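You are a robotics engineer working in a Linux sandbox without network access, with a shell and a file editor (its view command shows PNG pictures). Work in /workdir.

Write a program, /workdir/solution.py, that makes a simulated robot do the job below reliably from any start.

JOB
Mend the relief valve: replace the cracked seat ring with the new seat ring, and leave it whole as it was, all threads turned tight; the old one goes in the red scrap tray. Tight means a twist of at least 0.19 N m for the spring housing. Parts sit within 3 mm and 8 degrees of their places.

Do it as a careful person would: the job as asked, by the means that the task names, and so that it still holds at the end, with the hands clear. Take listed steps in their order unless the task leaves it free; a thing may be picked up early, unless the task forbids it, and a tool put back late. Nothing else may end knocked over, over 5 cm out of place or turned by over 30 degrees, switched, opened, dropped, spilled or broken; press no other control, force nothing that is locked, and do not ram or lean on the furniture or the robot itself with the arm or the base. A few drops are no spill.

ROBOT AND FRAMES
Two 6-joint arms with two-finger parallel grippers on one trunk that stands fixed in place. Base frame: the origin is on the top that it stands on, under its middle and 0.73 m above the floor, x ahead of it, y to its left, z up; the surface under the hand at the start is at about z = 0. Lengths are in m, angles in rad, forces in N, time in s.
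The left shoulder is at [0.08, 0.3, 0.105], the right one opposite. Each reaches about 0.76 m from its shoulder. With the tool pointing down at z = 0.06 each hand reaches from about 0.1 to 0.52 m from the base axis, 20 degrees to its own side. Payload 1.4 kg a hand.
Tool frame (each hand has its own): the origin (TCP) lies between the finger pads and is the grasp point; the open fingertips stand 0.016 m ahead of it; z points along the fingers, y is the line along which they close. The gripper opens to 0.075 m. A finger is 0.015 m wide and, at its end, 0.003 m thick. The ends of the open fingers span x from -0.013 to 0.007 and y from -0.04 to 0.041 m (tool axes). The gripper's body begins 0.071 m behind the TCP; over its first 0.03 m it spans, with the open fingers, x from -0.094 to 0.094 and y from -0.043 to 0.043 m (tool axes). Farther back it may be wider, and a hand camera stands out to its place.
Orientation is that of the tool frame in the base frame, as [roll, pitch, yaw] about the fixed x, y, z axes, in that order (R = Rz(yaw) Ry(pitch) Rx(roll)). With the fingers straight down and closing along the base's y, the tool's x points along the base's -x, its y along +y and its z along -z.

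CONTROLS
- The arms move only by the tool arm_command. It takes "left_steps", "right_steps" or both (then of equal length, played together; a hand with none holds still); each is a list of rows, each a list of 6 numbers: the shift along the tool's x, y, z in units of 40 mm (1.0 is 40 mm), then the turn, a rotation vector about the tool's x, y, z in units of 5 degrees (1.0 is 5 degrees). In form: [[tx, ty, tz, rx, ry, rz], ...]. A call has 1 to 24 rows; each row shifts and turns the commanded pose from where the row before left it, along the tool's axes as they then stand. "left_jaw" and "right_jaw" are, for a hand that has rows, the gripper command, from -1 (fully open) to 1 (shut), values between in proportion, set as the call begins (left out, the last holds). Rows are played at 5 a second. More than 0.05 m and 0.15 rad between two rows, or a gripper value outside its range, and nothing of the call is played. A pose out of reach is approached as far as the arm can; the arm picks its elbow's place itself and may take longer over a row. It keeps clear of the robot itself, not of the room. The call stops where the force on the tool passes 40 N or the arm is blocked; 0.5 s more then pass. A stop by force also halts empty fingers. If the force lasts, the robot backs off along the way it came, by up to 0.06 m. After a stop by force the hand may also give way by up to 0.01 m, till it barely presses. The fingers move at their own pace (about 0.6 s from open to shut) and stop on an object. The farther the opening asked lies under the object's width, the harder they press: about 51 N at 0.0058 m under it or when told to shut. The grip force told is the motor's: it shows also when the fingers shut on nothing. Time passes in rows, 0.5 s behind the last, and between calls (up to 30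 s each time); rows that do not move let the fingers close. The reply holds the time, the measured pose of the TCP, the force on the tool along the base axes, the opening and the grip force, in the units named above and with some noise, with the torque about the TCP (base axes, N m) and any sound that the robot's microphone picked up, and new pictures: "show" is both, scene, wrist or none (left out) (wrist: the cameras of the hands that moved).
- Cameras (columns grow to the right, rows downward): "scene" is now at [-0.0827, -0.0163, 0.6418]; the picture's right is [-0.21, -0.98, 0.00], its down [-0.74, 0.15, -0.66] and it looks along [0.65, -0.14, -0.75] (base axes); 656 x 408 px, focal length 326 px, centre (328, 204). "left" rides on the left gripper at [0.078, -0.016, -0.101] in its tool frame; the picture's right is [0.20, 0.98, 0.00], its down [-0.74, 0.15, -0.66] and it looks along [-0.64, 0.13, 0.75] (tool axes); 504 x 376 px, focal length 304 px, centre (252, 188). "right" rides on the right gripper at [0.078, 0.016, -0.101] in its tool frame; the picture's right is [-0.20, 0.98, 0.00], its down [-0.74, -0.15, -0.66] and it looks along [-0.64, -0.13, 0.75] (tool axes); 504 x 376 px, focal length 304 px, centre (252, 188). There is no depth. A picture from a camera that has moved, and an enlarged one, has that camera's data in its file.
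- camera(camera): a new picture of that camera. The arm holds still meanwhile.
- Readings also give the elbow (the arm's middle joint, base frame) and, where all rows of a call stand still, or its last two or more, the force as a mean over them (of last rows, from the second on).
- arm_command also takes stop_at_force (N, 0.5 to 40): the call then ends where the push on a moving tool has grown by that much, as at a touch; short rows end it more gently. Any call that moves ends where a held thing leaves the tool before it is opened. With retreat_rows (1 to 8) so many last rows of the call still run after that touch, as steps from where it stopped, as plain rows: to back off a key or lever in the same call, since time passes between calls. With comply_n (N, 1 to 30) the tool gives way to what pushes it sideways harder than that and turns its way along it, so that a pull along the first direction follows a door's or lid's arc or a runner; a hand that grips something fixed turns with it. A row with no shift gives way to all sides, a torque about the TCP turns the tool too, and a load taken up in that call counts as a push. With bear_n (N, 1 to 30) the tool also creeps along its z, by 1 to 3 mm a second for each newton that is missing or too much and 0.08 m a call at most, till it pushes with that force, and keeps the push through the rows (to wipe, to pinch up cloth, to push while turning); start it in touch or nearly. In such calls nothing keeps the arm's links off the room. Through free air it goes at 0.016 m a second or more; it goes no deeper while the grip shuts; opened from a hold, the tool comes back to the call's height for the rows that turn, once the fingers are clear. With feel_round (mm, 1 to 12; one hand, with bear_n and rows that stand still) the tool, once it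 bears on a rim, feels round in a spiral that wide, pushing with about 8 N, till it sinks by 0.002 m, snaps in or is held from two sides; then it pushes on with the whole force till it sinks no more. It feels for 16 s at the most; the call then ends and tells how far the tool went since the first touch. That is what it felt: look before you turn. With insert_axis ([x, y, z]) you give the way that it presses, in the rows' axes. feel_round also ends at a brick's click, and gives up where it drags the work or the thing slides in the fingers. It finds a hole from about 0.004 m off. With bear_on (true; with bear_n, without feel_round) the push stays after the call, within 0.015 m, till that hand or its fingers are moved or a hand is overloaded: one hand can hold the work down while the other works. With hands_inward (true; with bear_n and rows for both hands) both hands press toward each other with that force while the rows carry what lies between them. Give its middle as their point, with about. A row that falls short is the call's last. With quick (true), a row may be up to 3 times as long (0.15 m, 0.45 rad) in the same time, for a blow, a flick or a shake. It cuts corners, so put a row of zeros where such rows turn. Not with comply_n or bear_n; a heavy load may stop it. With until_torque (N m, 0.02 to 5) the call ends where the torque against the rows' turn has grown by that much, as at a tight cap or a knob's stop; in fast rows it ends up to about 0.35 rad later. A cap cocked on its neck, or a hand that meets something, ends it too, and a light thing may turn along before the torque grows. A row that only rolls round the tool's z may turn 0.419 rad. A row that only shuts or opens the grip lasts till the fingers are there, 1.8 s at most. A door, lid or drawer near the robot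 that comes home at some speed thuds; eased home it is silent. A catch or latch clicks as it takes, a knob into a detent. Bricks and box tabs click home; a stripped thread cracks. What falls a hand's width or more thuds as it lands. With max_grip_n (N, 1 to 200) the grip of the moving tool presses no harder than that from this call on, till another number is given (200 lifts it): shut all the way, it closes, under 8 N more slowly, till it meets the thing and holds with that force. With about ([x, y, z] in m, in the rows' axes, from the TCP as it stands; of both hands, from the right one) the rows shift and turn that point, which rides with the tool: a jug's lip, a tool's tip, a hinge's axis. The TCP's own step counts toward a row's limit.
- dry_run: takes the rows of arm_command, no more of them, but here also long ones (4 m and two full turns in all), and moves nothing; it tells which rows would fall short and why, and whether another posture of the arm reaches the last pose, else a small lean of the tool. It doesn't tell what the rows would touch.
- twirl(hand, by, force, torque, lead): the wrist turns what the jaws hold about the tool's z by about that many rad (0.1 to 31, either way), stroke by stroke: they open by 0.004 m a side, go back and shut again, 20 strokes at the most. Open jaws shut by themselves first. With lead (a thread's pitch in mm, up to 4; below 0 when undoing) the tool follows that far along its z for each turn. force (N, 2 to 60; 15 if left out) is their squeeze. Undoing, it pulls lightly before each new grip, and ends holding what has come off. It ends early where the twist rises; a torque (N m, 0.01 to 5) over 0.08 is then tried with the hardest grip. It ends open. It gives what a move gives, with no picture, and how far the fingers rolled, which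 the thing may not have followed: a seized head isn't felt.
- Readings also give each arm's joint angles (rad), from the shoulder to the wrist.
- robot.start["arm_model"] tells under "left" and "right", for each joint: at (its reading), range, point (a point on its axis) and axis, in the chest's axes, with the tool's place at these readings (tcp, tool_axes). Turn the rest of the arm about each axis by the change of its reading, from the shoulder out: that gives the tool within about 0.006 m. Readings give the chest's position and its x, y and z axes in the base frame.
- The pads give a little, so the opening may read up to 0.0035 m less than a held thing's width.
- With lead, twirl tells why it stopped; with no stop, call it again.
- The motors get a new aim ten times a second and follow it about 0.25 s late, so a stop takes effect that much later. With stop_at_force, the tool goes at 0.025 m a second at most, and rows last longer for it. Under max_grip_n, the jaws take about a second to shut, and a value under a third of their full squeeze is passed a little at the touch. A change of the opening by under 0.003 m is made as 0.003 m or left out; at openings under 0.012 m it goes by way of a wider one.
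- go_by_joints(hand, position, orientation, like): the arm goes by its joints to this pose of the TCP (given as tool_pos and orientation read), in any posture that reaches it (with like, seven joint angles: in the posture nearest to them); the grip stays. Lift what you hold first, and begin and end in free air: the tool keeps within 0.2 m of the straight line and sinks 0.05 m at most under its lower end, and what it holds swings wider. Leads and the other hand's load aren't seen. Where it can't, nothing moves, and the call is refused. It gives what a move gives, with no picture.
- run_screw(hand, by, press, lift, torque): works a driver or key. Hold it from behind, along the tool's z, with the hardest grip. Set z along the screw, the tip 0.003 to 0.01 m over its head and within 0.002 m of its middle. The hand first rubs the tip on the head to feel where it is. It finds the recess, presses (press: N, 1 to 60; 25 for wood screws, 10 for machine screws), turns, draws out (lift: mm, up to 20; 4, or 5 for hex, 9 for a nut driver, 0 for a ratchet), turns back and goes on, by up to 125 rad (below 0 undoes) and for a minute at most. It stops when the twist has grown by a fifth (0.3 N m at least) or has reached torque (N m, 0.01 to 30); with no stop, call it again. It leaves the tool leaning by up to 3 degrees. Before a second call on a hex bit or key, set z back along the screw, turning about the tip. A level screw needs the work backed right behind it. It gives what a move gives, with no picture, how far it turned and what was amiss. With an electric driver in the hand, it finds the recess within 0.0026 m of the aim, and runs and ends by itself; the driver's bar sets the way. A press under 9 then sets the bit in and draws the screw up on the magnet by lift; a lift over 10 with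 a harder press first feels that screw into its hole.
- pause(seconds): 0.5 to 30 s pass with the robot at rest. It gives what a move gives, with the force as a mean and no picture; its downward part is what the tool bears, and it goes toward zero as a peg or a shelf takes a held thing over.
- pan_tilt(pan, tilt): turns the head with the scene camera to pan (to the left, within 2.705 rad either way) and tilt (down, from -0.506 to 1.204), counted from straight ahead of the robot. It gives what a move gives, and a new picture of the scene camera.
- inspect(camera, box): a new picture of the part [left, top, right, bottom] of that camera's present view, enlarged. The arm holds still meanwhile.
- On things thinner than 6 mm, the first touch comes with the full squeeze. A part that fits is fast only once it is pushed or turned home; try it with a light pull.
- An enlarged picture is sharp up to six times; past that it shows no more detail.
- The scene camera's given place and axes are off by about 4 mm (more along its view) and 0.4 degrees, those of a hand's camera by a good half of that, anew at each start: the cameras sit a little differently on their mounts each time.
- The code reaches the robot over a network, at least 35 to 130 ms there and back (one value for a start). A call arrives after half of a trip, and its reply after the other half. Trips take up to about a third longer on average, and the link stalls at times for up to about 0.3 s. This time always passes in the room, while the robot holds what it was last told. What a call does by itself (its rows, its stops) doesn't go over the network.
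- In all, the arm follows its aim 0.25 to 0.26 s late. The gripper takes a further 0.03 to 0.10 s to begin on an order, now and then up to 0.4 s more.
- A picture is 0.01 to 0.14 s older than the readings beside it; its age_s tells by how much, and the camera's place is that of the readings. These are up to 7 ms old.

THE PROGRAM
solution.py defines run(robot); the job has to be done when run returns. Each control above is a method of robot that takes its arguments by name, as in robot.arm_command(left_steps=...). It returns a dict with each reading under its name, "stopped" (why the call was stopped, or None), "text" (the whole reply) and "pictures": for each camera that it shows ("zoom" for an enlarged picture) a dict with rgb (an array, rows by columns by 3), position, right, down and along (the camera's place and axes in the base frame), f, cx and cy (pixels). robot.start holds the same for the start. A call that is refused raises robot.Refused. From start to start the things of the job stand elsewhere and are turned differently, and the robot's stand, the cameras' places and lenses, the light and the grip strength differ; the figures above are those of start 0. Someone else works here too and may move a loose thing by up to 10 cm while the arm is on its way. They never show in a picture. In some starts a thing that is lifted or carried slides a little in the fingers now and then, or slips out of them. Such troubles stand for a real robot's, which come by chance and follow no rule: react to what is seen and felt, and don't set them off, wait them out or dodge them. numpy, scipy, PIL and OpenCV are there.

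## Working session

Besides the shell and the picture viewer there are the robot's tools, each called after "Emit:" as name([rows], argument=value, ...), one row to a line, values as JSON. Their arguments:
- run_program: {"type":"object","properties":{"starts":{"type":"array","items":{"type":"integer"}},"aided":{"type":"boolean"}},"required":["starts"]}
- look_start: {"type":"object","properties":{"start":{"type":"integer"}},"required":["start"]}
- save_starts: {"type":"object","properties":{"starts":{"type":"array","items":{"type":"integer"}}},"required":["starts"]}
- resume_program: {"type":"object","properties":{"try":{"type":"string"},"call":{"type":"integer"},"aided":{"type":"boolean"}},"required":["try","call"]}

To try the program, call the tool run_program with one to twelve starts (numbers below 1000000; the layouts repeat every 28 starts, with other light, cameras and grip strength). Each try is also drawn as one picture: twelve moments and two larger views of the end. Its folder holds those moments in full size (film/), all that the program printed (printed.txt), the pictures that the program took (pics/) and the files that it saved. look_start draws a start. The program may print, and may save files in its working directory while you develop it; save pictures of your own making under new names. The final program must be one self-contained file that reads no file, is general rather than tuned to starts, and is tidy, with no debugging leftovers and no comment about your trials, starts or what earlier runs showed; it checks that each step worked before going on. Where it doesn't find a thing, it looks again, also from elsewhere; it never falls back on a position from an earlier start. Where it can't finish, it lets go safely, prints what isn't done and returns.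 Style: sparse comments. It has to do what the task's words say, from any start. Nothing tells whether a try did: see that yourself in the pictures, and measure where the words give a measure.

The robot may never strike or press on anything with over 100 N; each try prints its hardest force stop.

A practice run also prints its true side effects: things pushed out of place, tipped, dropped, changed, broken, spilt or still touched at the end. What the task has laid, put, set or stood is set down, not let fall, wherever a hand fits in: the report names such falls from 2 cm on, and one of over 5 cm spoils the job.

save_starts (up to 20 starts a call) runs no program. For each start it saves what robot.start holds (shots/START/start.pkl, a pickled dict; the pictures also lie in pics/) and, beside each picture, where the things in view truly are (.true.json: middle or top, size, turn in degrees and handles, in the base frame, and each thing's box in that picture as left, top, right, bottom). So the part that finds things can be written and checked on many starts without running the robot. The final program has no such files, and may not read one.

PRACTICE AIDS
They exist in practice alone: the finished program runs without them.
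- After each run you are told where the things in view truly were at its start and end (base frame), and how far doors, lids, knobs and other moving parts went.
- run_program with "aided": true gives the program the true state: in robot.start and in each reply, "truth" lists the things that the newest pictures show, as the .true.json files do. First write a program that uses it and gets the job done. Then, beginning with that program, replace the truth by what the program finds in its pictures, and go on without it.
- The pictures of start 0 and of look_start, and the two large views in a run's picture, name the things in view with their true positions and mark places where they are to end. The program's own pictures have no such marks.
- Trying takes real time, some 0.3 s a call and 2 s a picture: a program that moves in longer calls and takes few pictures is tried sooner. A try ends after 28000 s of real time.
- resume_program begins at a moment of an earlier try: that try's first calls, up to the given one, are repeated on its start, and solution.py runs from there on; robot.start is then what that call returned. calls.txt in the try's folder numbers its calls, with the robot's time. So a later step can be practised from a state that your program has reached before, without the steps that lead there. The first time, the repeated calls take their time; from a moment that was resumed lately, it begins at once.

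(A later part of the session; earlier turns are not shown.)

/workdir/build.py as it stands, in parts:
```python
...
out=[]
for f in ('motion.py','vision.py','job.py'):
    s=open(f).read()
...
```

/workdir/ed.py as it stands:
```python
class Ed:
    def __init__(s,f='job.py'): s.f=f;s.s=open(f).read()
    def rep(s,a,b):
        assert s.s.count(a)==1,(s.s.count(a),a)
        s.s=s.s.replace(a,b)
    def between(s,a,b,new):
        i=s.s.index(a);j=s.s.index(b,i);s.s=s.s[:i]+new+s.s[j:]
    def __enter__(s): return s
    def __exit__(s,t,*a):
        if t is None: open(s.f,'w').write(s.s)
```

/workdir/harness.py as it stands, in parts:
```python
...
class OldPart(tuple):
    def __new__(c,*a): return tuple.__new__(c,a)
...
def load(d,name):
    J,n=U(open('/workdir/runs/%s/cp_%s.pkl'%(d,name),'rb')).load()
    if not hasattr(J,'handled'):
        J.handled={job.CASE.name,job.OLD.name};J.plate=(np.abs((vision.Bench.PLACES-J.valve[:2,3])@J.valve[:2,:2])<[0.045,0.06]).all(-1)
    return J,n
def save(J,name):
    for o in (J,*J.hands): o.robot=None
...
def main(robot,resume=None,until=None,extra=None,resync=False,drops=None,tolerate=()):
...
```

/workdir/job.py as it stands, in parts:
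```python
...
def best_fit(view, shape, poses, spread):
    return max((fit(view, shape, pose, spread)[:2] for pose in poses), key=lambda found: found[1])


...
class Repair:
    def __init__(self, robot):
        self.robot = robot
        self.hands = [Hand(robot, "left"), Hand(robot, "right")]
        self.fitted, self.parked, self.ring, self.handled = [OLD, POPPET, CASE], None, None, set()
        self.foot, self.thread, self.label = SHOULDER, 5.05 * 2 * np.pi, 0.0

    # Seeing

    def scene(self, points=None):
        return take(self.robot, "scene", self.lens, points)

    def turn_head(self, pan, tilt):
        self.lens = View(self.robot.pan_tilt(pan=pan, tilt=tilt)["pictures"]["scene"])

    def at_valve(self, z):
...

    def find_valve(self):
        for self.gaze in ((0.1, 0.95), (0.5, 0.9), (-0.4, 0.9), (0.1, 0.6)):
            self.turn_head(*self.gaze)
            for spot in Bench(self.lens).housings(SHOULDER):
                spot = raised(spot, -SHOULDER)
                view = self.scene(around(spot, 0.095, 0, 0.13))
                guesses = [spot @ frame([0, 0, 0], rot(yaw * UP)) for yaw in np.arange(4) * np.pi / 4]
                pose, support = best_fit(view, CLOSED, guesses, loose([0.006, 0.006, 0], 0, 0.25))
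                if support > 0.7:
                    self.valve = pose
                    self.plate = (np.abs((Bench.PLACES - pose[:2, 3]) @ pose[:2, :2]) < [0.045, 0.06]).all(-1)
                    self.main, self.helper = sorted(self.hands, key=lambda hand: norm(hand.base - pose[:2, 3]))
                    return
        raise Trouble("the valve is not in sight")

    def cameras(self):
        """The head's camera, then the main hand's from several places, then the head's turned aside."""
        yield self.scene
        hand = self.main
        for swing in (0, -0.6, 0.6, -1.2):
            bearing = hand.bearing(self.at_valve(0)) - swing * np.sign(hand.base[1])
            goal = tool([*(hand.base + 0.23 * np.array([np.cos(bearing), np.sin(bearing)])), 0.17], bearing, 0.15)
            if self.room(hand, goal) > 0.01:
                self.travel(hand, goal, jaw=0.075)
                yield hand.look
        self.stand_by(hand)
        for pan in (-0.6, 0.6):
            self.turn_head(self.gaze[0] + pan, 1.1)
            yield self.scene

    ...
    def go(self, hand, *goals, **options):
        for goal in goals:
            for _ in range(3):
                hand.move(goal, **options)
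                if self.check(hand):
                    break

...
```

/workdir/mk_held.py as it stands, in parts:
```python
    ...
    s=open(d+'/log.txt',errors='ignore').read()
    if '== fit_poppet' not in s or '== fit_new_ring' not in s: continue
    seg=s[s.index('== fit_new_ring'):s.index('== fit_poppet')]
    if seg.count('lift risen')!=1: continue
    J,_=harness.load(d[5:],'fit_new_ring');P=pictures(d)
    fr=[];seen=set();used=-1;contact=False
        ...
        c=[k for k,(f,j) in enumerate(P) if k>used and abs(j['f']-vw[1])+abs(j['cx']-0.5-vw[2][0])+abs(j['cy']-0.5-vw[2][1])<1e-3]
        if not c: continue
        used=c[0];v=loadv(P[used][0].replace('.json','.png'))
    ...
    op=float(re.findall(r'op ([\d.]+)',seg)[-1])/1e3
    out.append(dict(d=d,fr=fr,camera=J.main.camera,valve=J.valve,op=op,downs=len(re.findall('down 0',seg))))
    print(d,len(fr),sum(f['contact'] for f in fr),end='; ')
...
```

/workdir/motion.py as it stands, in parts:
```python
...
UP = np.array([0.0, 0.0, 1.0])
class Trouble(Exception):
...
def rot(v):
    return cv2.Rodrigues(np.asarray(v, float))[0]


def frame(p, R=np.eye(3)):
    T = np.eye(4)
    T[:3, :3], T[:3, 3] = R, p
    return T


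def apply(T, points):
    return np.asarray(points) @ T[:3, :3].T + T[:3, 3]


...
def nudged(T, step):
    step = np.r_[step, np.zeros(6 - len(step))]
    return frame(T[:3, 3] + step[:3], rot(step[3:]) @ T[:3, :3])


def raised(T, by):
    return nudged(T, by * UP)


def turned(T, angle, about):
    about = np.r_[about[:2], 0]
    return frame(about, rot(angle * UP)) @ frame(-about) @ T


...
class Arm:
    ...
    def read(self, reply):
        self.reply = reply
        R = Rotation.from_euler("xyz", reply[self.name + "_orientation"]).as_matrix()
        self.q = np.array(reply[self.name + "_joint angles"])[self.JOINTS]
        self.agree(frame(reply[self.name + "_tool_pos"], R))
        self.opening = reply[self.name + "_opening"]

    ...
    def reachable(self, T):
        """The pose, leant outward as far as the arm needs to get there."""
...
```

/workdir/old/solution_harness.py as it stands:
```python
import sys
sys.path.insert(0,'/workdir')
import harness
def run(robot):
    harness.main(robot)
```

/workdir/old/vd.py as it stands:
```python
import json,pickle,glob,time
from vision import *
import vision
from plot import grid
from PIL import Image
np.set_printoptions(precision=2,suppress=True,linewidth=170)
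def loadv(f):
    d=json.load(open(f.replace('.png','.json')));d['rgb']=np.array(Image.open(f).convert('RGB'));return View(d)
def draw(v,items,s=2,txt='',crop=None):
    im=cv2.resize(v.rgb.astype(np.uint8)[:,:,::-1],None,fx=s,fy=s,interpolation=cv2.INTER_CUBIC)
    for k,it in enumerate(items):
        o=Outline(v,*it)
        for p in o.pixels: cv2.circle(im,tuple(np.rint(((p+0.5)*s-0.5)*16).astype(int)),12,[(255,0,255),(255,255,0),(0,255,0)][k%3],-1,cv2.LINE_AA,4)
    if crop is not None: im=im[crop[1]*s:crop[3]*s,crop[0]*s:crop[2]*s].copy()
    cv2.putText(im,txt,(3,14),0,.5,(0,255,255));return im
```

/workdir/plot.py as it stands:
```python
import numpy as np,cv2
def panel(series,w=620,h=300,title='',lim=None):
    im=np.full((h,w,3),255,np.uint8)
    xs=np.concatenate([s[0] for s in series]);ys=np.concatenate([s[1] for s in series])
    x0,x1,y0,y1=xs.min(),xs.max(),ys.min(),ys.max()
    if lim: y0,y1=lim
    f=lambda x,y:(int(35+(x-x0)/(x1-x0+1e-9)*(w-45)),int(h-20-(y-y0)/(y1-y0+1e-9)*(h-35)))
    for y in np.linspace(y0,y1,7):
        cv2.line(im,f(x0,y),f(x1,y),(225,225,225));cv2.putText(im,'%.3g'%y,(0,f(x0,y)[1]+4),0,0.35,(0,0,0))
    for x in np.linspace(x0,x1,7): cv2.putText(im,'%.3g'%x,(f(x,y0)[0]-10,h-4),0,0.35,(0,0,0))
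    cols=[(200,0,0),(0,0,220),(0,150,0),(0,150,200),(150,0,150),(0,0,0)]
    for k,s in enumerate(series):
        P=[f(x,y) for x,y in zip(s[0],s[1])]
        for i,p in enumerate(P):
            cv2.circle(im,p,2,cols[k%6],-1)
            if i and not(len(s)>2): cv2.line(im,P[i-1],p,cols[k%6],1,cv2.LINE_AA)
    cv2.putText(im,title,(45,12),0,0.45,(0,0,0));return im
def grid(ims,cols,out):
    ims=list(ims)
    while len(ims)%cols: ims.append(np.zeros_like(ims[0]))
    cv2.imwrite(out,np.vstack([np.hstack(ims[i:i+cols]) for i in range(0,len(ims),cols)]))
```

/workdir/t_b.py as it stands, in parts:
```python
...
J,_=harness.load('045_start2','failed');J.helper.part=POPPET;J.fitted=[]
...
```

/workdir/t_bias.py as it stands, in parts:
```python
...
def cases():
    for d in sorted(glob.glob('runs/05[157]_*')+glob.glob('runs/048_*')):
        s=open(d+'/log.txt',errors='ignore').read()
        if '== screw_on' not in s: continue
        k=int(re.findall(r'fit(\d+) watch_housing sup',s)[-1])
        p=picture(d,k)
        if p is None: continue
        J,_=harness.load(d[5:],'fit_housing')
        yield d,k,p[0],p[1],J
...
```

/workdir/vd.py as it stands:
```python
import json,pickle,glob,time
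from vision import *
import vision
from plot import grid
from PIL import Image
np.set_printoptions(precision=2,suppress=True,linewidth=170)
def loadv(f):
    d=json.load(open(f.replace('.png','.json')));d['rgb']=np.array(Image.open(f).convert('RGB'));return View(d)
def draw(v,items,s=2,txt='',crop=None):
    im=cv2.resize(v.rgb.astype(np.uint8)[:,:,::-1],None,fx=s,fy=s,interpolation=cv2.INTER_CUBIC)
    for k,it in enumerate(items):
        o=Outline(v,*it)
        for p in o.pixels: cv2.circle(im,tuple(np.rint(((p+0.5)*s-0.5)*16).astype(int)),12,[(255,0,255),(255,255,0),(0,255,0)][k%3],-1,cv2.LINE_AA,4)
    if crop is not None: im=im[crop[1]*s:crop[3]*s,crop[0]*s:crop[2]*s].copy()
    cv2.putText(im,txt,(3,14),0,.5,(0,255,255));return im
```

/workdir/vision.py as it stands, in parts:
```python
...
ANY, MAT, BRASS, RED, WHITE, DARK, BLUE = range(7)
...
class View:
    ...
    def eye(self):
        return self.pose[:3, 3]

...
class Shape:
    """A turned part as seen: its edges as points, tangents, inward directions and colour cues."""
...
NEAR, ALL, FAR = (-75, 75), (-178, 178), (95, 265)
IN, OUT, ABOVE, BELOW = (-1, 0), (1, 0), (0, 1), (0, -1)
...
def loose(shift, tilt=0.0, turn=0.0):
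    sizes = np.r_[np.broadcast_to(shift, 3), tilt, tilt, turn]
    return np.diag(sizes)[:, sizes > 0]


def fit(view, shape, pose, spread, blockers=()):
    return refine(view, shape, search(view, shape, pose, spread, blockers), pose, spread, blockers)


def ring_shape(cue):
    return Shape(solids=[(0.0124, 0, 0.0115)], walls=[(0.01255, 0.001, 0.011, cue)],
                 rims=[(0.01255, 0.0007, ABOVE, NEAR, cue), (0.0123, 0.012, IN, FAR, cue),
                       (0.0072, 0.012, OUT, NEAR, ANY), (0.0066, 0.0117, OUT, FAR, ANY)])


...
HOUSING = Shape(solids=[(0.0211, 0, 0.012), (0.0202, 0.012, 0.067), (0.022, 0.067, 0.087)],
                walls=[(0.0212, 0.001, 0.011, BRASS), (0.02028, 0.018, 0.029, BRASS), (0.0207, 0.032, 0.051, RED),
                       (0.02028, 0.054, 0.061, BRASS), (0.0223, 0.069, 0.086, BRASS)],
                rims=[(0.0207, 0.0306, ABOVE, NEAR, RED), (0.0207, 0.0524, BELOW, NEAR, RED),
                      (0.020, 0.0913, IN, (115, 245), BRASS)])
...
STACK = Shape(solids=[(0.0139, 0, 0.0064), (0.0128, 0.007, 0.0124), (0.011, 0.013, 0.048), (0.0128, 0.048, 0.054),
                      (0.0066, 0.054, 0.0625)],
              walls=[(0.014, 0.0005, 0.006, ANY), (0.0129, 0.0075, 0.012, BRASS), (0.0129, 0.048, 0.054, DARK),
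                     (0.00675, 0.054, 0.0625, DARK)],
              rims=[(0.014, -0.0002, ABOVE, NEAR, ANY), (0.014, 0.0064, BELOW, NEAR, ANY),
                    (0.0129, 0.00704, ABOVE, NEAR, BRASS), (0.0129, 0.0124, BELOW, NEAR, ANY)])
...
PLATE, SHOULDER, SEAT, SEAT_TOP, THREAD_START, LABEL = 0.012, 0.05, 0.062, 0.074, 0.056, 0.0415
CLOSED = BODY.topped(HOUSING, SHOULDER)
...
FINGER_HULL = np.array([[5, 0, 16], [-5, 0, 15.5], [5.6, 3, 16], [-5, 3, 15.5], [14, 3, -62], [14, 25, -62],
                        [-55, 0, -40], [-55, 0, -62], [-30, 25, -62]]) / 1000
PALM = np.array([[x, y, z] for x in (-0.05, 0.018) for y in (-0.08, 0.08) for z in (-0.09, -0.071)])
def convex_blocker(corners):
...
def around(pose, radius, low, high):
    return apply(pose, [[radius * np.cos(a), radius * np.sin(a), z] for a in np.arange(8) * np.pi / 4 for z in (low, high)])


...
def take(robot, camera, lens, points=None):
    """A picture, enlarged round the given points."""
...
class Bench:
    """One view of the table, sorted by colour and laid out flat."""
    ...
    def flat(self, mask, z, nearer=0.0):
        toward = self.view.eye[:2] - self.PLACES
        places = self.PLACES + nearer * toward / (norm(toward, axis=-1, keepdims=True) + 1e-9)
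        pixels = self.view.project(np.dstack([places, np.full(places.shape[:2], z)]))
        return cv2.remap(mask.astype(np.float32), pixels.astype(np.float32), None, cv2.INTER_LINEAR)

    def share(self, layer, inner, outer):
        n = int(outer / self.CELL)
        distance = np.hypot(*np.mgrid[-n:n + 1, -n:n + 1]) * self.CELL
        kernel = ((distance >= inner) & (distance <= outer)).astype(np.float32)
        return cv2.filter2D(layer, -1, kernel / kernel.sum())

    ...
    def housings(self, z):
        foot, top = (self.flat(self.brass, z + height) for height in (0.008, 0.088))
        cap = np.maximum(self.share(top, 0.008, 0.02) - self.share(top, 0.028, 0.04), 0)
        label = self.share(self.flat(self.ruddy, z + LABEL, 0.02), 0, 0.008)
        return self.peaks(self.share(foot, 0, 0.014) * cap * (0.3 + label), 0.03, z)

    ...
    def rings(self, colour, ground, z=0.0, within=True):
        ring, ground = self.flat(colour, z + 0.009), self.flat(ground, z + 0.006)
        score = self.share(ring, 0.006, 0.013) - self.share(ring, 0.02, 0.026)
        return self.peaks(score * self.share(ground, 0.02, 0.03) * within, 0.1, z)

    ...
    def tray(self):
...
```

```bash
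cd /workdir && cat > t_held.py <<'E'
from vd import *
from job import *
import sys
D=pickle.load(open('tmp/held.pkl','rb'))
for r in D:
    for f in r['fr']:
        v=loadv(f['file']);v.pose=f['pose'];f['v']=v
def fingers(T,op):
    hull=FINGER_HULL+[0,op/2,0]
    return [convex_blocker(apply(T,c)) for c in (hull,hull*[1,-1,1],PALM)]
def test(name,shape):
    S=[];E=[];SUP=[];W=[];F=[]
    for r in D:
        held=None;H=[]
        for f in r['fr']:
            T=f['pose']@inv(r['camera'])
            if held is None: held=inv(T)@f['p0']
            seen,sup,_=fit(f['v'],shape,T@held,f['spread'],fingers(T,r['op']))
            if not H: F.append((T[:3,1]@np.cross(UP,seen[:3,2]))*1e3)
            if sup>0.5: held=inv(T)@seen
            SUP.append(sup)
            if not f['contact']: H.append(np.r_[held[:3,3],held[0,2]])
        H=np.array(H[1:])*1e3;S.append(np.abs(H-np.median(H,0)).max(0));W.append(r['d'][5:])
        off=seen[:3,3]-r['valve'][:3,3]-SEAT*UP;h=(seen[:3,3]-f['pose'][:3,3])[:2];h/=norm(h)
        E.append(np.r_[off[:2]@h,np.cross(np.r_[h,0],off)[2],off[2]]*1e3)
    S,E=np.array(S),np.array(E)
    print('%-22s'%name,'drift mean',S.mean(0),'max',S.max(0),'| end',E.mean(0),E.std(0),'| tilt0 %.0f±%.0f'%(np.mean(F),np.std(F)),'| sup %.2f min %.2f'%(np.mean(SUP),np.min(SUP)),[W[i] for i in np.argsort(-S[:,2])[:2]],flush=True)
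def R(cue,far,inner=((0.0072,0.012,OUT,NEAR,ANY),(0.0066,0.0117,OUT,FAR,ANY)),extra=()):
    return Shape(solids=[(0.0124,0,0.0115)],walls=[(0.01255,0.001,0.011,cue)],rims=[(0.01255,0.0007,ABOVE,NEAR,cue),(0.0123,0.012,IN,FAR,far),*inner,*extra])
if __name__=='__main__':
    test('now',R(WHITE,WHITE))
    test('far any',R(WHITE,ANY))
    test('all any',R(ANY,ANY))
    test('any, no inner far',R(ANY,ANY,((0.0072,0.012,OUT,NEAR,ANY),)))
    test('any, no inner',R(ANY,ANY,()))
E
OMP_NUM_THREADS=1 python t_held.py
```

```text
now                    drift mean [ 0.23  0.11  0.62 14.91] max [ 0.65  0.41  2.   60.36] | end [-0.07  0.02 -0.03] [0.43 0.27 0.69] | tilt0 -14±6 | sup 0.75 min 0.17 ['059_start316', '059_start308']
far any                drift mean [0.12 0.03 0.18 4.  ] max [ 0.54  0.09  2.72 58.16] | end [ 0.09  0.02 -0.25] [0.28 0.27 0.5 ] | tilt0 -13±5 | sup 0.91 min 0.42 ['059_start308', '048_start149']
all any                drift mean [0.09 0.03 0.16 3.55] max [ 0.55  0.08  2.81 57.53] | end [ 0.14  0.02 -0.29] [0.29 0.27 0.5 ] | tilt0 -13±5 | sup 0.92 min 0.47 ['059_start308', '051_start198']
any, no inner far      drift mean [0.09 0.03 0.17 3.73] max [ 0.45  0.05  2.81 58.63] | end [ 0.28  0.02 -0.41] [0.29 0.27 0.51] | tilt0 -14±4 | sup 0.96 min 0.42 ['059_start308', '051_start198']
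any, no inner          drift mean [0.11 0.03 0.21 3.94] max [ 0.61  0.1   2.71 49.25] | end [ 0.11  0.02 -0.28] [0.35 0.27 0.52] | tilt0 -7±4 | sup 0.98 min 0.46 ['059_start308', '051_start198']
```

```bash
cd /workdir && sed -n '/== fit_new_ring/,/== fit_poppet/p' runs/059_start308/log.txt | cut -c1-150 | head -40; python - <<'E'
import pickle
D=pickle.load(open('/workdir/tmp/held.pkl','rb'))
print([f['k'] for r in D if '059_start308' in r['d'] for f in r['fr']])
E
```

```text
[147 274] == fit_new_ring
[150 276]   fit032 find sup 0.75 [-3.2  0.8 -0.2  0.   0.   0. ]
[152 278] choose [ 0.41 -0.01  0.  ] swing -0.20 lean 0.15 merit -0.1
[155 284]   fit033 close_in sup 0.99 [-2.6 -1.3 -1.3  0.   0.   0. ]
[157 286]   fit034 close_in sup 0.96 [ 0.2 -0.5 -0.1  0.   0.   0. ]
[159 287]   fit035 close_in sup 0.86 [ 0.7 -0.9  0.2  0.   0.   0. ]
[163 292]   fit036 see_held sup 0.84 [  0.4   0.3   0.1   5.9 -11.2  -0. ]
[163 292] held [-0.32  0.03 19.69] axis [-0.14 -0.   -0.99] op 23.9
[165 293]   fit037 see_held sup 0.83 [ 0.2  0.2  0.1  1.6 -3.3  0. ]
[165 293] held [-0.19  0.11 19.43] axis [-0.14 -0.   -0.99] op 23.9
[165 293] lift risen 10.9 slid [ 0.14  0.09 -0.26  0.09 -3.3   0.7 ] op 23.9
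[165 293] choose [ 0.34 -0.02  0.06] swing 0.00 lean 0.14 merit 3.0
[169 298]   fit038 see_held sup 0.65 [  0.1   0.2  -1.4  12.6 -12.5  -0. ]
[169 298]   fit039 see_held sup 0.66 [  1.7   1.2   3.5 -21.5  22.5  -0. ]
[169 298] held [ 0.52  0.21 21.06] axis [-0.12 -0.   -0.99] op 23.7
[170 298]   fit040 sight_boss.s sup 0.90 [-1.1  0.1  0.3  1.   1.   2.8]
[172 299]   fit041 sight_boss.s sup 0.95 [-0.2  0.1 -0.   0.7  0.3  0.4]
[173 299]   fit042 see_held sup 0.68 [ 0.2  0.1 -0.  -0.7 -0.6 -0. ]
[173 299]   fit043 see_held sup 0.51 [  3.    1.9   1.9 -78.6  82.5  -0.5]
[173 299] held [ 0.48  0.2  21.1 ] axis [-0.12 -0.   -0.99] op 23.7
[173 299] miss [0.   0.11 0.82]
[175 301]   fit044 sight_boss.s sup 0.96 [ 0.6 -1.  -0.7 -1.5  0.3 -1.4]
[176 301]   fit045 see_held sup 0.64 [-0.2  0.5 -0.2  5.4 -6.9  0. ]
[176 301]   fit046 see_held sup 0.51 [   4.6    3.5   -2.7 -121.3  128.6   -1.1]
[176 301] held [ 0.32  0.16 21.19] axis [-0.11 -0.   -0.99] op 23.7
[176 301] down 0.0 [-0.62  0.24  0.73]
[180 305]   fit047 see_seated.s sup 0.84 [ 0.6 -0.5  0.5  0.  -1.4 -0.7]
[180 305]   fit048 see_seated sup 0.99 [0.1 0.2 0.1 4.  0.2 0. ]
[180 305] seated [0.06 0.23 0.08 3.96 0.25 0.01] True
[182 310] == fit_poppet
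[36, 37, 38, 42, 45]
```

```bash
cd /workdir && python - <<'E'
from ed import Ed
with Ed('vision.py') as e:
    e.rep("(0.0123, 0.012, IN, FAR, cue)","(0.0123, 0.012, IN, FAR, ANY)")
s=open('mk_held.py').read()
s=s.replace("'== fit_poppet' not in s or '== fit_new_ring' not in s","'== fit_housing' not in s or '== fit_poppet' not in s").replace("seg=s[s.index('== fit_new_ring'):s.index('== fit_poppet')]","seg=s[s.index('== fit_poppet'):s.index('== fit_housing')]").replace("seg.count('lift risen')!=1","seg.count('lift risen')!=0").replace("'fit_new_ring');P","'fit_poppet');P").replace("J.main.camera","J.helper.camera").replace('tmp/held.pkl','tmp/held2.pkl')
s=s.replace("if not c: continue","if len(c)>1 and used<0: c=[k for k in c if k>len(P)*0.55]\n        if not c: continue")
open('mk_held2.py','w').write(s)
s=open('t_held.py').read()
s=s.replace('tmp/held.pkl','tmp/held2.pkl').replace('SEAT*UP','SEAT_TOP*UP').replace('np.array(H[1:])','np.array(H)')
s=s[:s.index('def R(')]+'''
def R(w=(ANY,BRASS,DARK,DARK),r=(ANY,ANY,BRASS,ANY),keep=(0,1,2,3),extra=()):
    return Shape(STACK.solids,[(*a[:3],c) for a,c in zip(STACK.walls,w)],[(*a[:4],c) for k,(a,c) in enumerate(zip(STACK.rims,r)) if k in keep]+list(extra))
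if __name__=='__main__':
    test('now',R())
    test('all any',R((ANY,)*4,(ANY,)*4))
    for k in range(4): test('no %d'%k,R(keep=[i for i in range(4) if i!=k]))
    test('cap rim',R(extra=[(0.0129,0.048,ABOVE,NEAR,ANY)]))
'''
open('t_held2.py','w').write(s)
E
python mk_held2.py; echo; OMP_NUM_THREADS=1 python t_held2.py
```

```text
runs/048_start140 4 1; runs/048_start141 4 1; runs/048_start142 4 1; runs/048_start143 6 1; runs/048_start144 4 1; runs/048_start145 5 1; runs/048_start146 6 1; runs/048_start147 5 1; runs/048_start148 4 1; runs/048_start149 6 1; runs/048_start150 4 1; runs/048_start151 4 1; runs/051_start196 4 1; runs/051_start197 3 1; runs/051_start198 4 1; runs/051_start199 4 1; runs/051_start202 5 1; runs/051_start203 5 1; runs/051_start208 5 1; runs/051_start209 3 1; runs/055_start225 6 1; runs/055_start226 6 1; runs/055_start227 6 1; runs/055_start228 3 1; runs/055_start229 5 1; runs/055_start230 3 1; runs/055_start231 6 1; runs/055_start232 4 1; runs/055_start233 5 1; runs/055_start234 9 4; runs/055_start235 3 1; runs/057_start252 4 1; runs/057_start253 3 1; runs/057_start255 3 1; runs/057_start258 6 1; runs/057_start259 4 0; runs/057_start264 3 1; runs/057_start265 4 1; runs/057_start280 4 1; runs/057_start281 4 1; runs/057_start283 5 1; runs/057_start286 4 1; runs/057_start287 4 1; runs/059_start235 2 1; runs/059_start255 4 1; runs/059_start265 3 1; runs/059_start283 3 1; runs/059_start286 6 2; runs/059_start308 4 1; runs/059_start309 6 1; runs/059_start310 3 1; runs/059_start311 6 2; runs/059_start315 6 1; runs/059_start316 3 1; 
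now                    drift mean [0.12 0.11 0.14 2.13] max [0.43 0.43 0.5  9.68] | end [ 0.5  -0.04  0.48] [0.45 0.51 1.35] | tilt0 10±11 | sup 0.85 min 0.75 ['059_start311', '055_start227']
all any                drift mean [0.12 0.12 0.15 2.45] max [0.36 0.41 0.47 8.56] | end [ 0.13 -0.03  0.64] [0.46 0.51 1.35] | tilt0 13±12 | sup 0.88 min 0.79 ['055_start227', '055_start231']
no 0                   drift mean [0.16 0.11 0.17 2.49] max [ 0.76  0.48  0.8  10.02] | end [ 1.31 -0.01  0.44] [0.56 0.5  1.35] | tilt0 2±13 | sup 0.88 min 0.74 ['048_start143', '059_start315']
no 1                   drift mean [0.11 0.11 0.14 1.85] max [0.39 0.5  0.5  7.81] | end [ 0.54 -0.03  0.45] [0.46 0.51 1.36] | tilt0 8±10 | sup 0.86 min 0.69 ['059_start311', '055_start227']
no 2                   drift mean [0.12 0.12 0.14 2.58] max [ 0.43  0.44  0.53 10.48] | end [ 0.28 -0.05  0.54] [0.45 0.51 1.34] | tilt0 13±12 | sup 0.85 min 0.74 ['055_start227', '059_start311']
no 3                   drift mean [0.1  0.1  0.12 1.87] max [0.31 0.48 0.49 8.72] | end [ 0.64 -0.03  0.38] [0.56 0.51 1.35] | tilt0 12±12 | sup 0.87 min 0.75 ['059_start311', '059_start309']
cap rim                drift mean [0.08 0.11 0.08 1.89] max [0.26 0.4  0.32 8.52] | end [ 1.14 -0.03  0.28] [0.63 0.52 1.34] | tilt0 9±11 | sup 0.85 min 0.74 ['055_start226', '057_start259']
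```

```bash
cd /workdir && sed -i "s#sorted(glob.glob('runs/05\[157\]_\*')+glob.glob('runs/048_\*'))#sorted(glob.glob('runs/059_*'))#" t_bias.py && python t_bias.py; cat t_bias3.py
```

```text
059_start235 r 85 along -0.20 side 0.08 z -0.47 dist 274 elev 19 tilt [-1.24  2.43]
059_start255 l 126 along -0.37 side 0.06 z -0.55 dist 279 elev 17 tilt [ 2.07 -0.15]
059_start265 r 81 along -0.46 side 0.05 z -0.44 dist 273 elev 18 tilt [-1.73  3.29]
059_start283 l 79 along -0.63 side 0.08 z -0.31 dist 274 elev 18 tilt [ 0.52 -3.88]
059_start286 l 83 along -0.25 side 0.05 z -0.49 dist 276 elev 18 tilt [ 0.05 -2.01]
059_start308 r 87 along -0.38 side 0.05 z -0.56 dist 275 elev 18 tilt [-0.36  0.91]
059_start309 l 82 along -0.87 side 0.06 z -0.51 dist 279 elev 18 tilt [2.28 1.59]
059_start310 r 79 along -0.76 side -0.07 z -0.64 dist 273 elev 18 tilt [ 3.28 -1.6 ]
059_start311 l 81 along -0.95 side 0.13 z -0.35 dist 282 elev 19 tilt [ 0.26 -2.09]
059_start315 l 87 along -0.50 side 0.12 z -0.43 dist 278 elev 18 tilt [ 0.35 -3.35]
059_start316 r 132 along -0.45 side 0.11 z -0.68 dist 277 elev 18 tilt [ 0.38 -1.69]
from t_bias2 import *
def trial(name,H):
    A=[]
    for c in D:
        if '225' in c[0]: continue
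        v=mk(c);true=frame(c[7][:3,3]+0.0555*UP);h=(true[:2,3]-v.eye[:2]);h/=norm(h)
        prior=nudged(true,np.r_[h*0.0,0])
        p=fit(v,H,prior,loose([0.002,0.002,0.004],0.015))[0]
        p,sup,_=fit(v,H,p,loose([0.002,0.002,0.004],0.015))
        off=p[:3,3]-true[:3,3];A.append([off[:2]@h*1e3,off[2]*1e3,p[:2,2]@h*1e3,sup])
    A=np.array(A);print(name,'mean',A.mean(0),'sd',A.std(0),'range',A[:,0].min().round(2),A[:,0].max().round(2))
trial('old',HOUSING)
W=[(0.02118, 0.001, 0.011, BRASS), (0.02025, 0.018, 0.029, BRASS), (0.0207, 0.032, 0.051, RED),(0.0202, 0.054, 0.061, BRASS), (0.0223, 0.069, 0.086, BRASS)]
S=[(0.0211, 0, 0.012), (0.0202, 0.012, 0.067), (0.022, 0.067, 0.087)]
trial('new',Shape(S,W,HOUSING.rims))
trial('new+foot',Shape(S,W,HOUSING.rims+[(0.0211,0.0005,ABOVE,NEAR,ANY)]))
trial('no tube',Shape(S,[W[0],W[2],W[4]],HOUSING.rims))
```

```bash
cd /workdir && head -12 t_bias2.py; python - <<'E'
import pickle
from vd import *
from job import *
D=pickle.load(open('tmp/bias.pkl','rb'))
def mk(c):
    v=View.__new__(View);v.pose,v.f,v.centre,v.rgb=c[2],c[3],c[4],c[5].astype(np.float32);v.size=np.array(v.rgb.shape[1::-1]);return v
def trial(name,H):
    A=[]
    for c in D:
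        v=mk(c);true=frame(c[7][:3,3]+0.0555*UP);h=(true[:2,3]-v.eye[:2]);h/=norm(h)
        p=fit(v,H,true,loose([0.002,0.002,0.004],0.015))[0]
        p,sup,_=fit(v,H,p,loose([0.002,0.002,0.004],0.015))
        off=p[:3,3]-true[:3,3];A.append([off[:2]@h*1e3,off[2]*1e3,p[:2,2]@h*1e3,sup])
    A=np.array(A);print(name,'mean',A.mean(0),'sd',A.std(0),'range',A[:,0].min().round(2),A[:,0].max().round(2))
trial('now',HOUSING)
S=HOUSING.solids
trial('foot',Shape(S,HOUSING.walls,HOUSING.rims+[(0.0211,0.0005,ABOVE,NEAR,ANY)]))
W=[(0.02124, 0.001, 0.011, BRASS), (0.02032, 0.018, 0.029, BRASS), (0.02074, 0.032, 0.051, RED),(0.02032, 0.054, 0.061, BRASS), (0.0223, 0.069, 0.086, BRASS)]
trial('scaled',Shape(S,W,HOUSING.rims))
trial('scaled foot',Shape(S,W,HOUSING.rims+[(0.0211,0.0005,ABOVE,NEAR,ANY)]))
E
```

```text
import pickle
from vd import *
from job import *
import vision
D=pickle.load(open('tmp/bias.pkl','rb'))
def mk(c):
    v=View.__new__(View);v.pose,v.f,v.centre,v.rgb=c[2],c[3],c[4],c[5].astype(np.float32);v.size=np.array(v.rgb.shape[1::-1]);return v
def offsets(v,shape,pose):
    o=Outline(v,shape,pose)
    if len(o.cues)<3: return None
    s=o.response(1.0,8,1).mean(2)
    i=np.clip(s[:,4:-4].argmax(1)+4,1,15);n=np.arange(len(s));a,b,c=s[n,i-1],s[n,i],s[n,i+1]
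now mean [-0.47  0.03 -1.97  0.93] sd [0.26 0.1  2.   0.03] range -0.97 -0.12
foot mean [  0.12   0.13 -10.62   0.94] sd [0.18 0.09 1.79 0.02] range -0.2 0.32
scaled mean [-0.15 -0.14  0.5   0.93] sd [0.26 0.1  1.96 0.03] range -0.68 0.2
scaled foot mean [ 0.41 -0.06 -7.12  0.94] sd [0.16 0.09 1.75 0.03] range 0.1 0.58
```

```bash
cd /workdir && python - <<'E'
from ed import Ed
with Ed('vision.py') as e:
    e.rep("walls=[(0.0212, 0.001, 0.011, BRASS), (0.02028, 0.018, 0.029, BRASS), (0.0207, 0.032, 0.051, RED),","walls=[(0.02125, 0.001, 0.011, BRASS), (0.02033, 0.018, 0.029, BRASS), (0.02075, 0.032, 0.051, RED),")
    e.rep("(0.02028, 0.054, 0.061, BRASS)","(0.02033, 0.054, 0.061, BRASS)")
with Ed('job.py') as e:
    e.rep("""        self.foot, self.thread, self.label = SHOULDER, 5.05 * 2 * np.pi, 0.0
""","""        self.foot, self.thread, self.label, self.recess = SHOULDER, 5.05 * 2 * np.pi, 0.0, 0.0
""")
    e.rep("""    def scene(self, points=None):
        return take(self.robot, "scene", self.lens, points)

    def turn_head(self, pan, tilt):
        self.lens = View(self.robot.pan_tilt(pan=pan, tilt=tilt)["pictures"]["scene"])
""","""    def corrected(self, view):
        view.pose = view.pose @ frame([0, 0, self.recess])
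        return view

    def scene(self, points=None):
        return self.corrected(take(self.robot, "scene", self.lens, points))

    def turn_head(self, pan, tilt):
        self.lens = self.corrected(View(self.robot.pan_tilt(pan=pan, tilt=tilt)["pictures"]["scene"]))
""")
    e.between("    def find_valve(self):","    def cameras(self):",'''    def gazes(self):
        """Directions for the head, and the same again with the hands lifted aside."""
        directions = (0.1, 0.95), (0.5, 0.9), (-0.4, 0.9), (0.1, 0.6)
        yield from directions
        for hand in self.hands:
            aside = hand.reachable(turned(raised(hand.pose, 0.05), 0.25 * np.sign(hand.base[1]), hand.base))
            self.go(hand, raised(hand.pose, 0.03), aside)
        yield from directions

    def find_valve(self):
        """Finds the valve; its size in the picture tells how far the head's camera is off along its view."""
        for self.gaze in self.gazes():
            self.turn_head(*self.gaze)
            for spot in Bench(self.lens).housings(SHOULDER):
                spot = raised(spot, -SHOULDER)
                view = self.scene(around(spot, 0.095, 0, 0.13))
                guesses = [spot @ frame([0, 0, 0], rot(yaw * UP)) for yaw in np.arange(4) * np.pi / 4]
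                pose, support = best_fit(view, CLOSED, guesses, loose(0.008, 0, 0.25))
                if support > 0.7:
                    self.recess = -pose[2, 3] / view.pose[2, 2]
                    self.valve = nudged(pose, self.recess * view.pose[:3, 2])
                    self.plate = (np.abs(apply(inv(self.valve)[[0, 1, 2]][:, [0, 1, 2, 3]], Bench.FLOOR)[..., :2]) < [0.045, 0.06]).all(-1)
                    self.main, self.helper = sorted(self.hands, key=lambda hand: norm(hand.base - pose[:2, 3]))
                    return
        raise Trouble("the valve is not in sight")

''')
    e.rep("""(np.abs(apply(inv(self.valve)[[0, 1, 2]][:, [0, 1, 2, 3]], Bench.FLOOR)[..., :2]) < [0.045, 0.06]).all(-1)""","""(np.abs((Bench.PLACES - self.valve[:2, 3]) @ pose[:2, :2]) < [0.045, 0.06]).all(-1)""")
with Ed('harness.py') as e:
    e.rep("    return J,n\n","    J.recess=getattr(J,'recess',0.0)\n    return J,n\n")
E
cat ed.py; sed -n '/def gazes/,/def cameras/p' job.py; cat t_b.py | head -40
```

```text
class Ed:
    def __init__(s,f='job.py'): s.f=f;s.s=open(f).read()
    def rep(s,a,b):
        assert s.s.count(a)==1,(s.s.count(a),a)
        s.s=s.s.replace(a,b)
    def between(s,a,b,new):
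        i=s.s.index(a);j=s.s.index(b,i);s.s=s.s[:i]+new+s.s[j:]
    def __enter__(s): return s
    def __exit__(s,t,*a):
        if t is None: open(s.f,'w').write(s.s)
    def gazes(self):
        """Directions for the head, and the same again with the hands lifted aside."""
        directions = (0.1, 0.95), (0.5, 0.9), (-0.4, 0.9), (0.1, 0.6)
        yield from directions
        for hand in self.hands:
            aside = hand.reachable(turned(raised(hand.pose, 0.05), 0.25 * np.sign(hand.base[1]), hand.base))
            self.go(hand, raised(hand.pose, 0.03), aside)
        yield from directions

    def find_valve(self):
        """Finds the valve; its size in the picture tells how far the head's camera is off along its view."""
        for self.gaze in self.gazes():
            self.turn_head(*self.gaze)
            for spot in Bench(self.lens).housings(SHOULDER):
                spot = raised(spot, -SHOULDER)
                view = self.scene(around(spot, 0.095, 0, 0.13))
                guesses = [spot @ frame([0, 0, 0], rot(yaw * UP)) for yaw in np.arange(4) * np.pi / 4]
                pose, support = best_fit(view, CLOSED, guesses, loose(0.008, 0, 0.25))
                if support > 0.7:
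                    self.recess = -pose[2, 3] / view.pose[2, 2]
                    self.valve = nudged(pose, self.recess * view.pose[:3, 2])
                    self.plate = (np.abs((Bench.PLACES - self.valve[:2, 3]) @ pose[:2, :2]) < [0.045, 0.06]).all(-1)
                    self.main, self.helper = sorted(self.hands, key=lambda hand: norm(hand.base - pose[:2, 3]))
                    return
        raise Trouble("the valve is not in sight")

    def cameras(self):
from vd import *
from job import *
import harness,re
J,_=harness.load('045_start2','failed');J.helper.part=POPPET;J.fitted=[]
n=re.findall(r'fit(\d+) find sup',open('runs/045_start2/log.txt').read())
c=[pickle.load(open('runs/045_start2/ov/%s.pkl'%k,'rb'))[3] for k in n[-3:]]
for pose in c[-1:]:
    part=fallen(OLD);middle,yaw=apply(pose,part.height/2*UP),np.arctan2(pose[1,2],pose[0,2]);flat=tipped(part,middle,yaw);h=J.main
    print(middle,yaw,h.bearing(middle))
    for slant in (0.68,0.5,0.25,0,-0.35):
      for side in (1,-1):
        goal=pose@inv(flat)@tool(apply(flat,part.hold*UP),yaw+np.pi*(side>0),side*slant,part.at)
        print(slant,side,[(round(h.solve(T)[1],2),round(J.room(h,T,part.opening)*1e3,1)) for T in (goal,backed(goal,.035),backed(goal,.07))])
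```

Emit:
save_starts(starts=[1008,1009,1010,1011,1012,1013,1014,1015,1016,1017,1018,1019,1020,1021,1036,1037,1038,1039,1040,1041])

```text
shots/1008: start.pkl, pics/000_scene.true.json, pics/000_right.true.json, pics/000_left.true.json
shots/1009: start.pkl, pics/000_scene.true.json, pics/000_right.true.json, pics/000_left.true.json
shots/1010: start.pkl, pics/000_scene.true.json, pics/000_right.true.json, pics/000_left.true.json
shots/1011: start.pkl, pics/000_scene.true.json, pics/000_right.true.json, pics/000_left.true.json
shots/1012: start.pkl, pics/000_scene.true.json, pics/000_right.true.json, pics/000_left.true.json
shots/1013: start.pkl, pics/000_scene.true.json, pics/000_right.true.json, pics/000_left.true.json
shots/1014: start.pkl, pics/000_scene.true.json, pics/000_right.true.json, pics/000_left.true.json
shots/1015: start.pkl, pics/000_scene.true.json, pics/000_right.true.json, pics/000_left.true.json
shots/1016: start.pkl, pics/000_scene.true.json, pics/000_right.true.json, pics/000_left.true.json
shots/1017: start.pkl, pics/000_scene.true.json, pics/000_right.true.json, pics/000_left.true.json
shots/1018: start.pkl, pics/000_scene.true.json, pics/000_right.true.json, pics/000_left.true.json
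shots/1019: start.pkl, pics/000_scene.true.json, pics/000_right.true.json, pics/000_left.true.json
shots/1020: start.pkl, pics/000_scene.true.json, pics/000_right.true.json, pics/000_left.true.json
shots/1021: start.pkl, pics/000_scene.true.json, pics/000_right.true.json, pics/000_left.true.json
shots/1036: start.pkl, pics/000_scene.true.json, pics/000_right.true.json, pics/000_left.true.json
shots/1037: start.pkl, pics/000_scene.true.json, pics/000_right.true.json, pics/000_left.true.json
shots/1038: start.pkl, pics/000_scene.true.json, pics/000_right.true.json, pics/000_left.true.json
shots/1039: start.pkl, pics/000_scene.true.json, pics/000_right.true.json, pics/000_left.true.json
shots/1040: start.pkl, pics/000_scene.true.json, pics/000_right.true.json, pics/000_left.true.json
shots/1041: start.pkl, pics/000_scene.true.json, pics/000_right.true.json, pics/000_left.true.json
```

Emit:
save_starts(starts=[1042,1043,1044,1045,1046,1047,1048,1049,1064,1065,1066,1067,1068,1069,1070,1071,1072,1073,1074,1075])

```text
shots/1042: start.pkl, pics/000_scene.true.json, pics/000_right.true.json, pics/000_left.true.json
shots/1043: start.pkl, pics/000_scene.true.json, pics/000_right.true.json, pics/000_left.true.json
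shots/1044: start.pkl, pics/000_scene.true.json, pics/000_right.true.json, pics/000_left.true.json
shots/1045: start.pkl, pics/000_scene.true.json, pics/000_right.true.json, pics/000_left.true.json
shots/1046: start.pkl, pics/000_scene.true.json, pics/000_right.true.json, pics/000_left.true.json
shots/1047: start.pkl, pics/000_scene.true.json, pics/000_right.true.json, pics/000_left.true.json
shots/1048: start.pkl, pics/000_scene.true.json, pics/000_right.true.json, pics/000_left.true.json
shots/1049: start.pkl, pics/000_scene.true.json, pics/000_right.true.json, pics/000_left.true.json
shots/1064: start.pkl, pics/000_scene.true.json, pics/000_right.true.json, pics/000_left.true.json
shots/1065: start.pkl, pics/000_scene.true.json, pics/000_right.true.json, pics/000_left.true.json
shots/1066: start.pkl, pics/000_scene.true.json, pics/000_right.true.json, pics/000_left.true.json
shots/1067: start.pkl, pics/000_scene.true.json, pics/000_right.true.json, pics/000_left.true.json
shots/1068: start.pkl, pics/000_scene.true.json, pics/000_right.true.json, pics/000_left.true.json
shots/1069: start.pkl, pics/000_scene.true.json, pics/000_right.true.json, pics/000_left.true.json
shots/1070: start.pkl, pics/000_scene.true.json, pics/000_right.true.json, pics/000_left.true.json
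shots/1071: start.pkl, pics/000_scene.true.json, pics/000_right.true.json, pics/000_left.true.json
shots/1072: start.pkl, pics/000_scene.true.json, pics/000_right.true.json, pics/000_left.true.json
shots/1073: start.pkl, pics/000_scene.true.json, pics/000_right.true.json, pics/000_left.true.json
shots/1074: start.pkl, pics/000_scene.true.json, pics/000_right.true.json, pics/000_left.true.json
shots/1075: start.pkl, pics/000_scene.true.json, pics/000_right.true.json, pics/000_left.true.json
```

```bash
cd /workdir && python -c "
import json;d=json.load(open('shots/1008/pics/000_scene.true.json'));print(type(d));print(json.dumps(d)[:1200])"
```

```text
<class 'dict'>
{"time_s": 0.0, "things": [{"name": "spring housing", "centre": [0.33, -0.02, 0.097], "size": [0.045, 0.045, 0.093], "yaw": -90.0, "tilt": 0, "foot_top_z": [0.05, 0.143], "box": [331, 216, 352, 255]}, {"name": "scrap", "top": [0.259, -0.209, 0.004], "size": [0.124, 0.094], "yaw": -99.0}, {"name": "small parts board", "centre": [0.34, 0.2, 0.015], "size": [0.2, 0.14, 0.03], "yaw": -90.0, "tilt": 0, "foot_top_z": [0.0, 0.03], "box": [204, 228, 295, 279]}, {"name": "red scrap tray", "centre": [0.259, -0.209, 0.018], "size": [0.13, 0.1, 0.035], "yaw": -99.0, "tilt": 0, "foot_top_z": [0.0, 0.035], "box": [393, 256, 457, 309]}, {"name": "hex key set", "centre": [0.54, 0.4, 0.014], "size": [0.105, 0.036, 0.028], "yaw": -80.0, "tilt": 0, "foot_top_z": [0.0, 0.028], "box": [176, 184, 217, 201]}, {"name": "spring clamp", "centre": [0.369, 0.5, 0.012], "size": [0.152, 0.043, 0.023], "yaw": -20.0, "tilt": 1, "foot_top_z": [-0.001, 0.026], "handles": [[0.327, 0.492, 0.012]], "box": [148, 219, 164, 242]}, {"name": "ear defenders", "centre": [0.42, -0.51, 0.041], "size": [0.126, 0.191, 0.082], "yaw": -78.0, "tilt": 0, "foot_top_z":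 [0.0, 0.082], "handles": [[0.508, -0.491, 0.017]], "box": [494, 1
```

```bash
cd /workdir && cat > t_col.py <<'E'
from vd import *
from job import *
import os
rows=[]
for d in sorted(glob.glob('shots/*'),key=lambda s:int(s[6:])):
    v=loadv(d+'/pics/000_scene.png');T={t['name']:t for t in json.load(open(d+'/pics/000_scene.true.json'))['things']}
    b=Bench(v)
    def rank(spots,name):
        if name not in T: return 'n/a'
        e=[norm(s[:2,3]-T[name]['centre'][:2])*1e3 for s in spots]
        return 'MISS' if not e or min(e)>25 else '%d/%d:%.0f'%(np.argmin(e),len(e),min(e))
    t=b.tray()
    c=T.get('new seat ring',{}).get('centre')
    ring=b.flat(b.pale,0.009);sc=(b.share(ring,0.006,0.013)-b.share(ring,0.02,0.026))*b.share(b.flat(b.mat,0.006),0.02,0.03)
    near=norm(b.PLACES-c[:2],axis=-1)<0.02 if c else None
    free=b.flat(b.mat,0)>0.5
    print(d[6:],int(d[6:])%28,'valve',rank(list(b.housings(SHOULDER)),'spring housing'),'ring',rank(list(b.rings(b.pale,b.mat)),'new seat ring'),'%.2f'%sc[near].max() if c else '','tray',rank([] if t is None else [t],'red scrap tray'),'mat %.2f'%free[80:240,200:480].mean(),'mean',v.rgb.mean((0,1)).round(0))
E
python t_col.py
```

```text
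0 0 valve 0/4:4 ring n/a  tray 0/1:8 mat 0.66 mean [122. 118.  96.]
1 1 valve 0/4:10 ring 0/4:11 0.92 tray 0/1:12 mat 0.76 mean [149. 156. 139.]
2 2 valve 0/4:3 ring 0/4:5 0.91 tray 0/1:7 mat 0.67 mean [131. 132. 111.]
3 3 valve 0/4:8 ring 0/4:10 0.96 tray 0/1:10 mat 0.77 mean [107. 103.  86.]
4 4 valve 0/4:2 ring 0/4:5 0.94 tray 0/1:5 mat 0.64 mean [115. 119. 106.]
5 5 valve 0/4:8 ring 0/4:9 0.91 tray 0/1:11 mat 0.66 mean [113. 107.  88.]
6 6 valve 0/4:2 ring 0/4:5 0.96 tray 0/1:3 mat 0.75 mean [115. 114.  96.]
7 7 valve 0/4:6 ring 0/4:9 0.98 tray 0/1:9 mat 0.76 mean [141. 143. 128.]
8 8 valve 0/4:6 ring 0/4:6 0.93 tray 0/1:6 mat 0.64 mean [138. 141. 120.]
9 9 valve 0/4:6 ring 0/4:7 0.91 tray 0/1:7 mat 0.67 mean [140. 153. 132.]
10 10 valve 0/4:4 ring 0/4:4 0.67 tray 0/1:6 mat 0.63 mean [144. 139. 121.]
11 11 valve 0/4:8 ring 0/4:7 0.98 tray 0/1:3 mat 0.63 mean [115. 113. 101.]
12 12 valve 0/4:2 ring 0/4:8 0.35 tray 0/1:8 mat 0.63 mean [131. 135. 123.]
13 13 valve 0/4:2 ring 0/4:4 0.97 tray 0/1:4 mat 0.62 mean [125. 130. 120.]
1008 0 valve 0/4:6 ring n/a  tray 0/1:8 mat 0.66 mean [115. 117. 103.]
1009 1 valve 0/4:2 ring 0/4:1 0.96 tray 0/1:6 mat 0.75 mean [133. 133. 115.]
1010 2 valve 0/4:7 ring 0/4:5 0.97 tray 0/1:4 mat 0.66 mean [131. 130. 114.]
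1011 3 valve 0/4:9 ring 0/4:5 0.92 tray 0/1:5 mat 0.75 mean [88. 86. 76.]
1012 4 valve 0/4:6 ring 0/4:5 0.99 tray 0/1:6 mat 0.62 mean [123. 123. 107.]
1013 5 valve 0/4:6 ring 0/4:7 0.97 tray 0/1:9 mat 0.66 mean [122. 119. 103.]
1014 6 valve 0/4:0 ring 0/4:5 0.94 tray 0/1:4 mat 0.76 mean [135. 136. 119.]
1015 7 valve 0/4:2 ring 0/4:1 0.93 tray 0/1:2 mat 0.76 mean [131. 134. 118.]
1016 8 valve 0/4:10 ring 0/4:15 0.97 tray 0/1:16 mat 0.65 mean [ 97. 103.  97.]
1017 9 valve 0/4:9 ring 0/4:7 0.90 tray 0/1:3 mat 0.67 mean [105. 110. 101.]
1018 10 valve 0/4:4 ring 0/4:4 0.63 tray 0/1:2 mat 0.62 mean [120. 117.  99.]
1019 11 valve 0/4:0 ring 0/4:3 0.99 tray 0/1:4 mat 0.63 mean [113. 114. 101.]
1020 12 valve 0/4:7 ring 0/4:3 0.30 tray 0/1:7 mat 0.67 mean [129. 128. 112.]
1021 13 valve 0/4:9 ring 0/4:11 0.98 tray 0/1:11 mat 0.63 mean [137. 136. 118.]
1036 0 valve 0/4:4 ring n/a  tray 0/1:4 mat 0.65 mean [132. 128. 115.]
1037 1 valve 0/4:10 ring 0/4:11 0.97 tray 0/1:8 mat 0.73 mean [109. 110.  95.]
1038 2 valve 0/4:2 ring 0/4:4 0.98 tray 0/1:6 mat 0.66 mean [129. 124. 104.]
1039 3 valve 0/4:8 ring 0/4:6 0.87 tray 0/1:9 mat 0.76 mean [136. 141. 123.]
1040 4 valve 0/4:4 ring 0/4:4 1.00 tray 0/1:6 mat 0.63 mean [125. 128. 113.]
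1041 5 valve 0/4:6 ring 0/4:4 0.97 tray 0/1:2 mat 0.64 mean [119. 112.  96.]
1042 6 valve 0/4:8 ring 0/4:5 0.98 tray 0/1:3 mat 0.76 mean [120. 118. 105.]
1043 7 valve 0/4:9 ring 0/4:8 0.99 tray 0/1:6 mat 0.76 mean [115. 111.  98.]
1044 8 valve 0/4:7 ring 0/4:8 0.99 tray 0/1:9 mat 0.64 mean [122. 117. 101.]
1045 9 valve 0/4:2 ring 0/4:4 0.87 tray 0/1:5 mat 0.67 mean [160. 158. 146.]
1046 10 valve 0/4:4 ring 0/4:4 0.78 tray 0/1:3 mat 0.63 mean [132. 135. 117.]
1047 11 valve 0/4:9 ring 0/4:8 0.98 tray 0/1:6 mat 0.62 mean [136. 129. 117.]
1048 12 valve 0/4:4 ring 0/4:3 0.36 tray 0/1:4 mat 0.67 mean [121. 118.  99.]
1049 13 valve 0/4:10 ring 0/4:8 0.97 tray 0/1:7 mat 0.62 mean [138. 140. 119.]
1064 0 valve 0/4:2 ring n/a  tray 0/1:5 mat 0.65 mean [125. 124. 106.]
1065 1 valve 0/4:6 ring 0/4:6 0.98 tray 0/1:7 mat 0.74 mean [126. 141. 129.]
1066 2 valve 0/4:6 ring 0/4:5 0.98 tray 0/1:9 mat 0.66 mean [121. 120. 103.]
1067 3 valve 0/4:6 ring 0/4:4 0.93 tray 0/1:2 mat 0.76 mean [123. 122. 104.]
1068 4 valve 0/4:3 ring 0/4:5 0.99 tray 0/1:5 mat 0.63 mean [116. 123. 110.]
1069 5 valve 0/4:4 ring 0/4:4 0.97 tray 0/1:4 mat 0.64 mean [129. 127. 109.]
1070 6 valve 0/4:3 ring 0/4:2 0.98 tray 0/1:0 mat 0.75 mean [153. 154. 135.]
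1071 7 valve 0/4:4 ring 0/4:9 0.99 tray 0/1:11 mat 0.76 mean [122. 130. 113.]
1072 8 valve 0/4:8 ring 0/4:12 0.93 tray 0/1:11 mat 0.64 mean [130. 131. 114.]
1073 9 valve 0/4:3 ring 0/4:4 0.88 tray 0/1:7 mat 0.67 mean [124. 123. 105.]
1074 10 valve 0/4:2 ring 0/4:4 0.65 tray 0/1:6 mat 0.63 mean [149. 144. 123.]
1075 11 valve 0/4:2 ring 0/4:3 0.98 tray 0/1:2 mat 0.63 mean [116. 114.  97.]
```

```bash
cd /workdir && cat solution_harness.py && cp solution_harness.py solution.py && cat build.py && cat sumup.sh
```

```text
import sys; sys.path.insert(0,'/workdir')
import harness
def run(robot): harness.main(robot)
import re,sys
out=[]
for f in ('motion.py','vision.py','job.py'):
    s=open(f).read()
    s=re.sub(r'^from (motion|vision) import \*\n+','',s,flags=re.M)
    s=''.join(l for l in s.splitlines(True) if not l.rstrip().endswith('#D'))
    out.append(s.strip('\n'))
open(sys.argv[1] if len(sys.argv)>1 else 'final.py','w').write('\n\n\n'.join(out)+'\n')
#!/bin/bash
# one-glance summary of runs
for d in runs/$1*; do echo "## $d $(grep -a "] == " $d/log.txt | tail -1) $(tail -1 $d/log.txt)"; grep -a 'Trouble\|Error\|slipped\|slid back\|does not\|beside\|righting\|final foot\|down 0.0\|in tray F\|SOUND\|STOP' $d/log.txt | grep -av 'torque grew\|^    \|^  File' | cut -c1-130; done
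```

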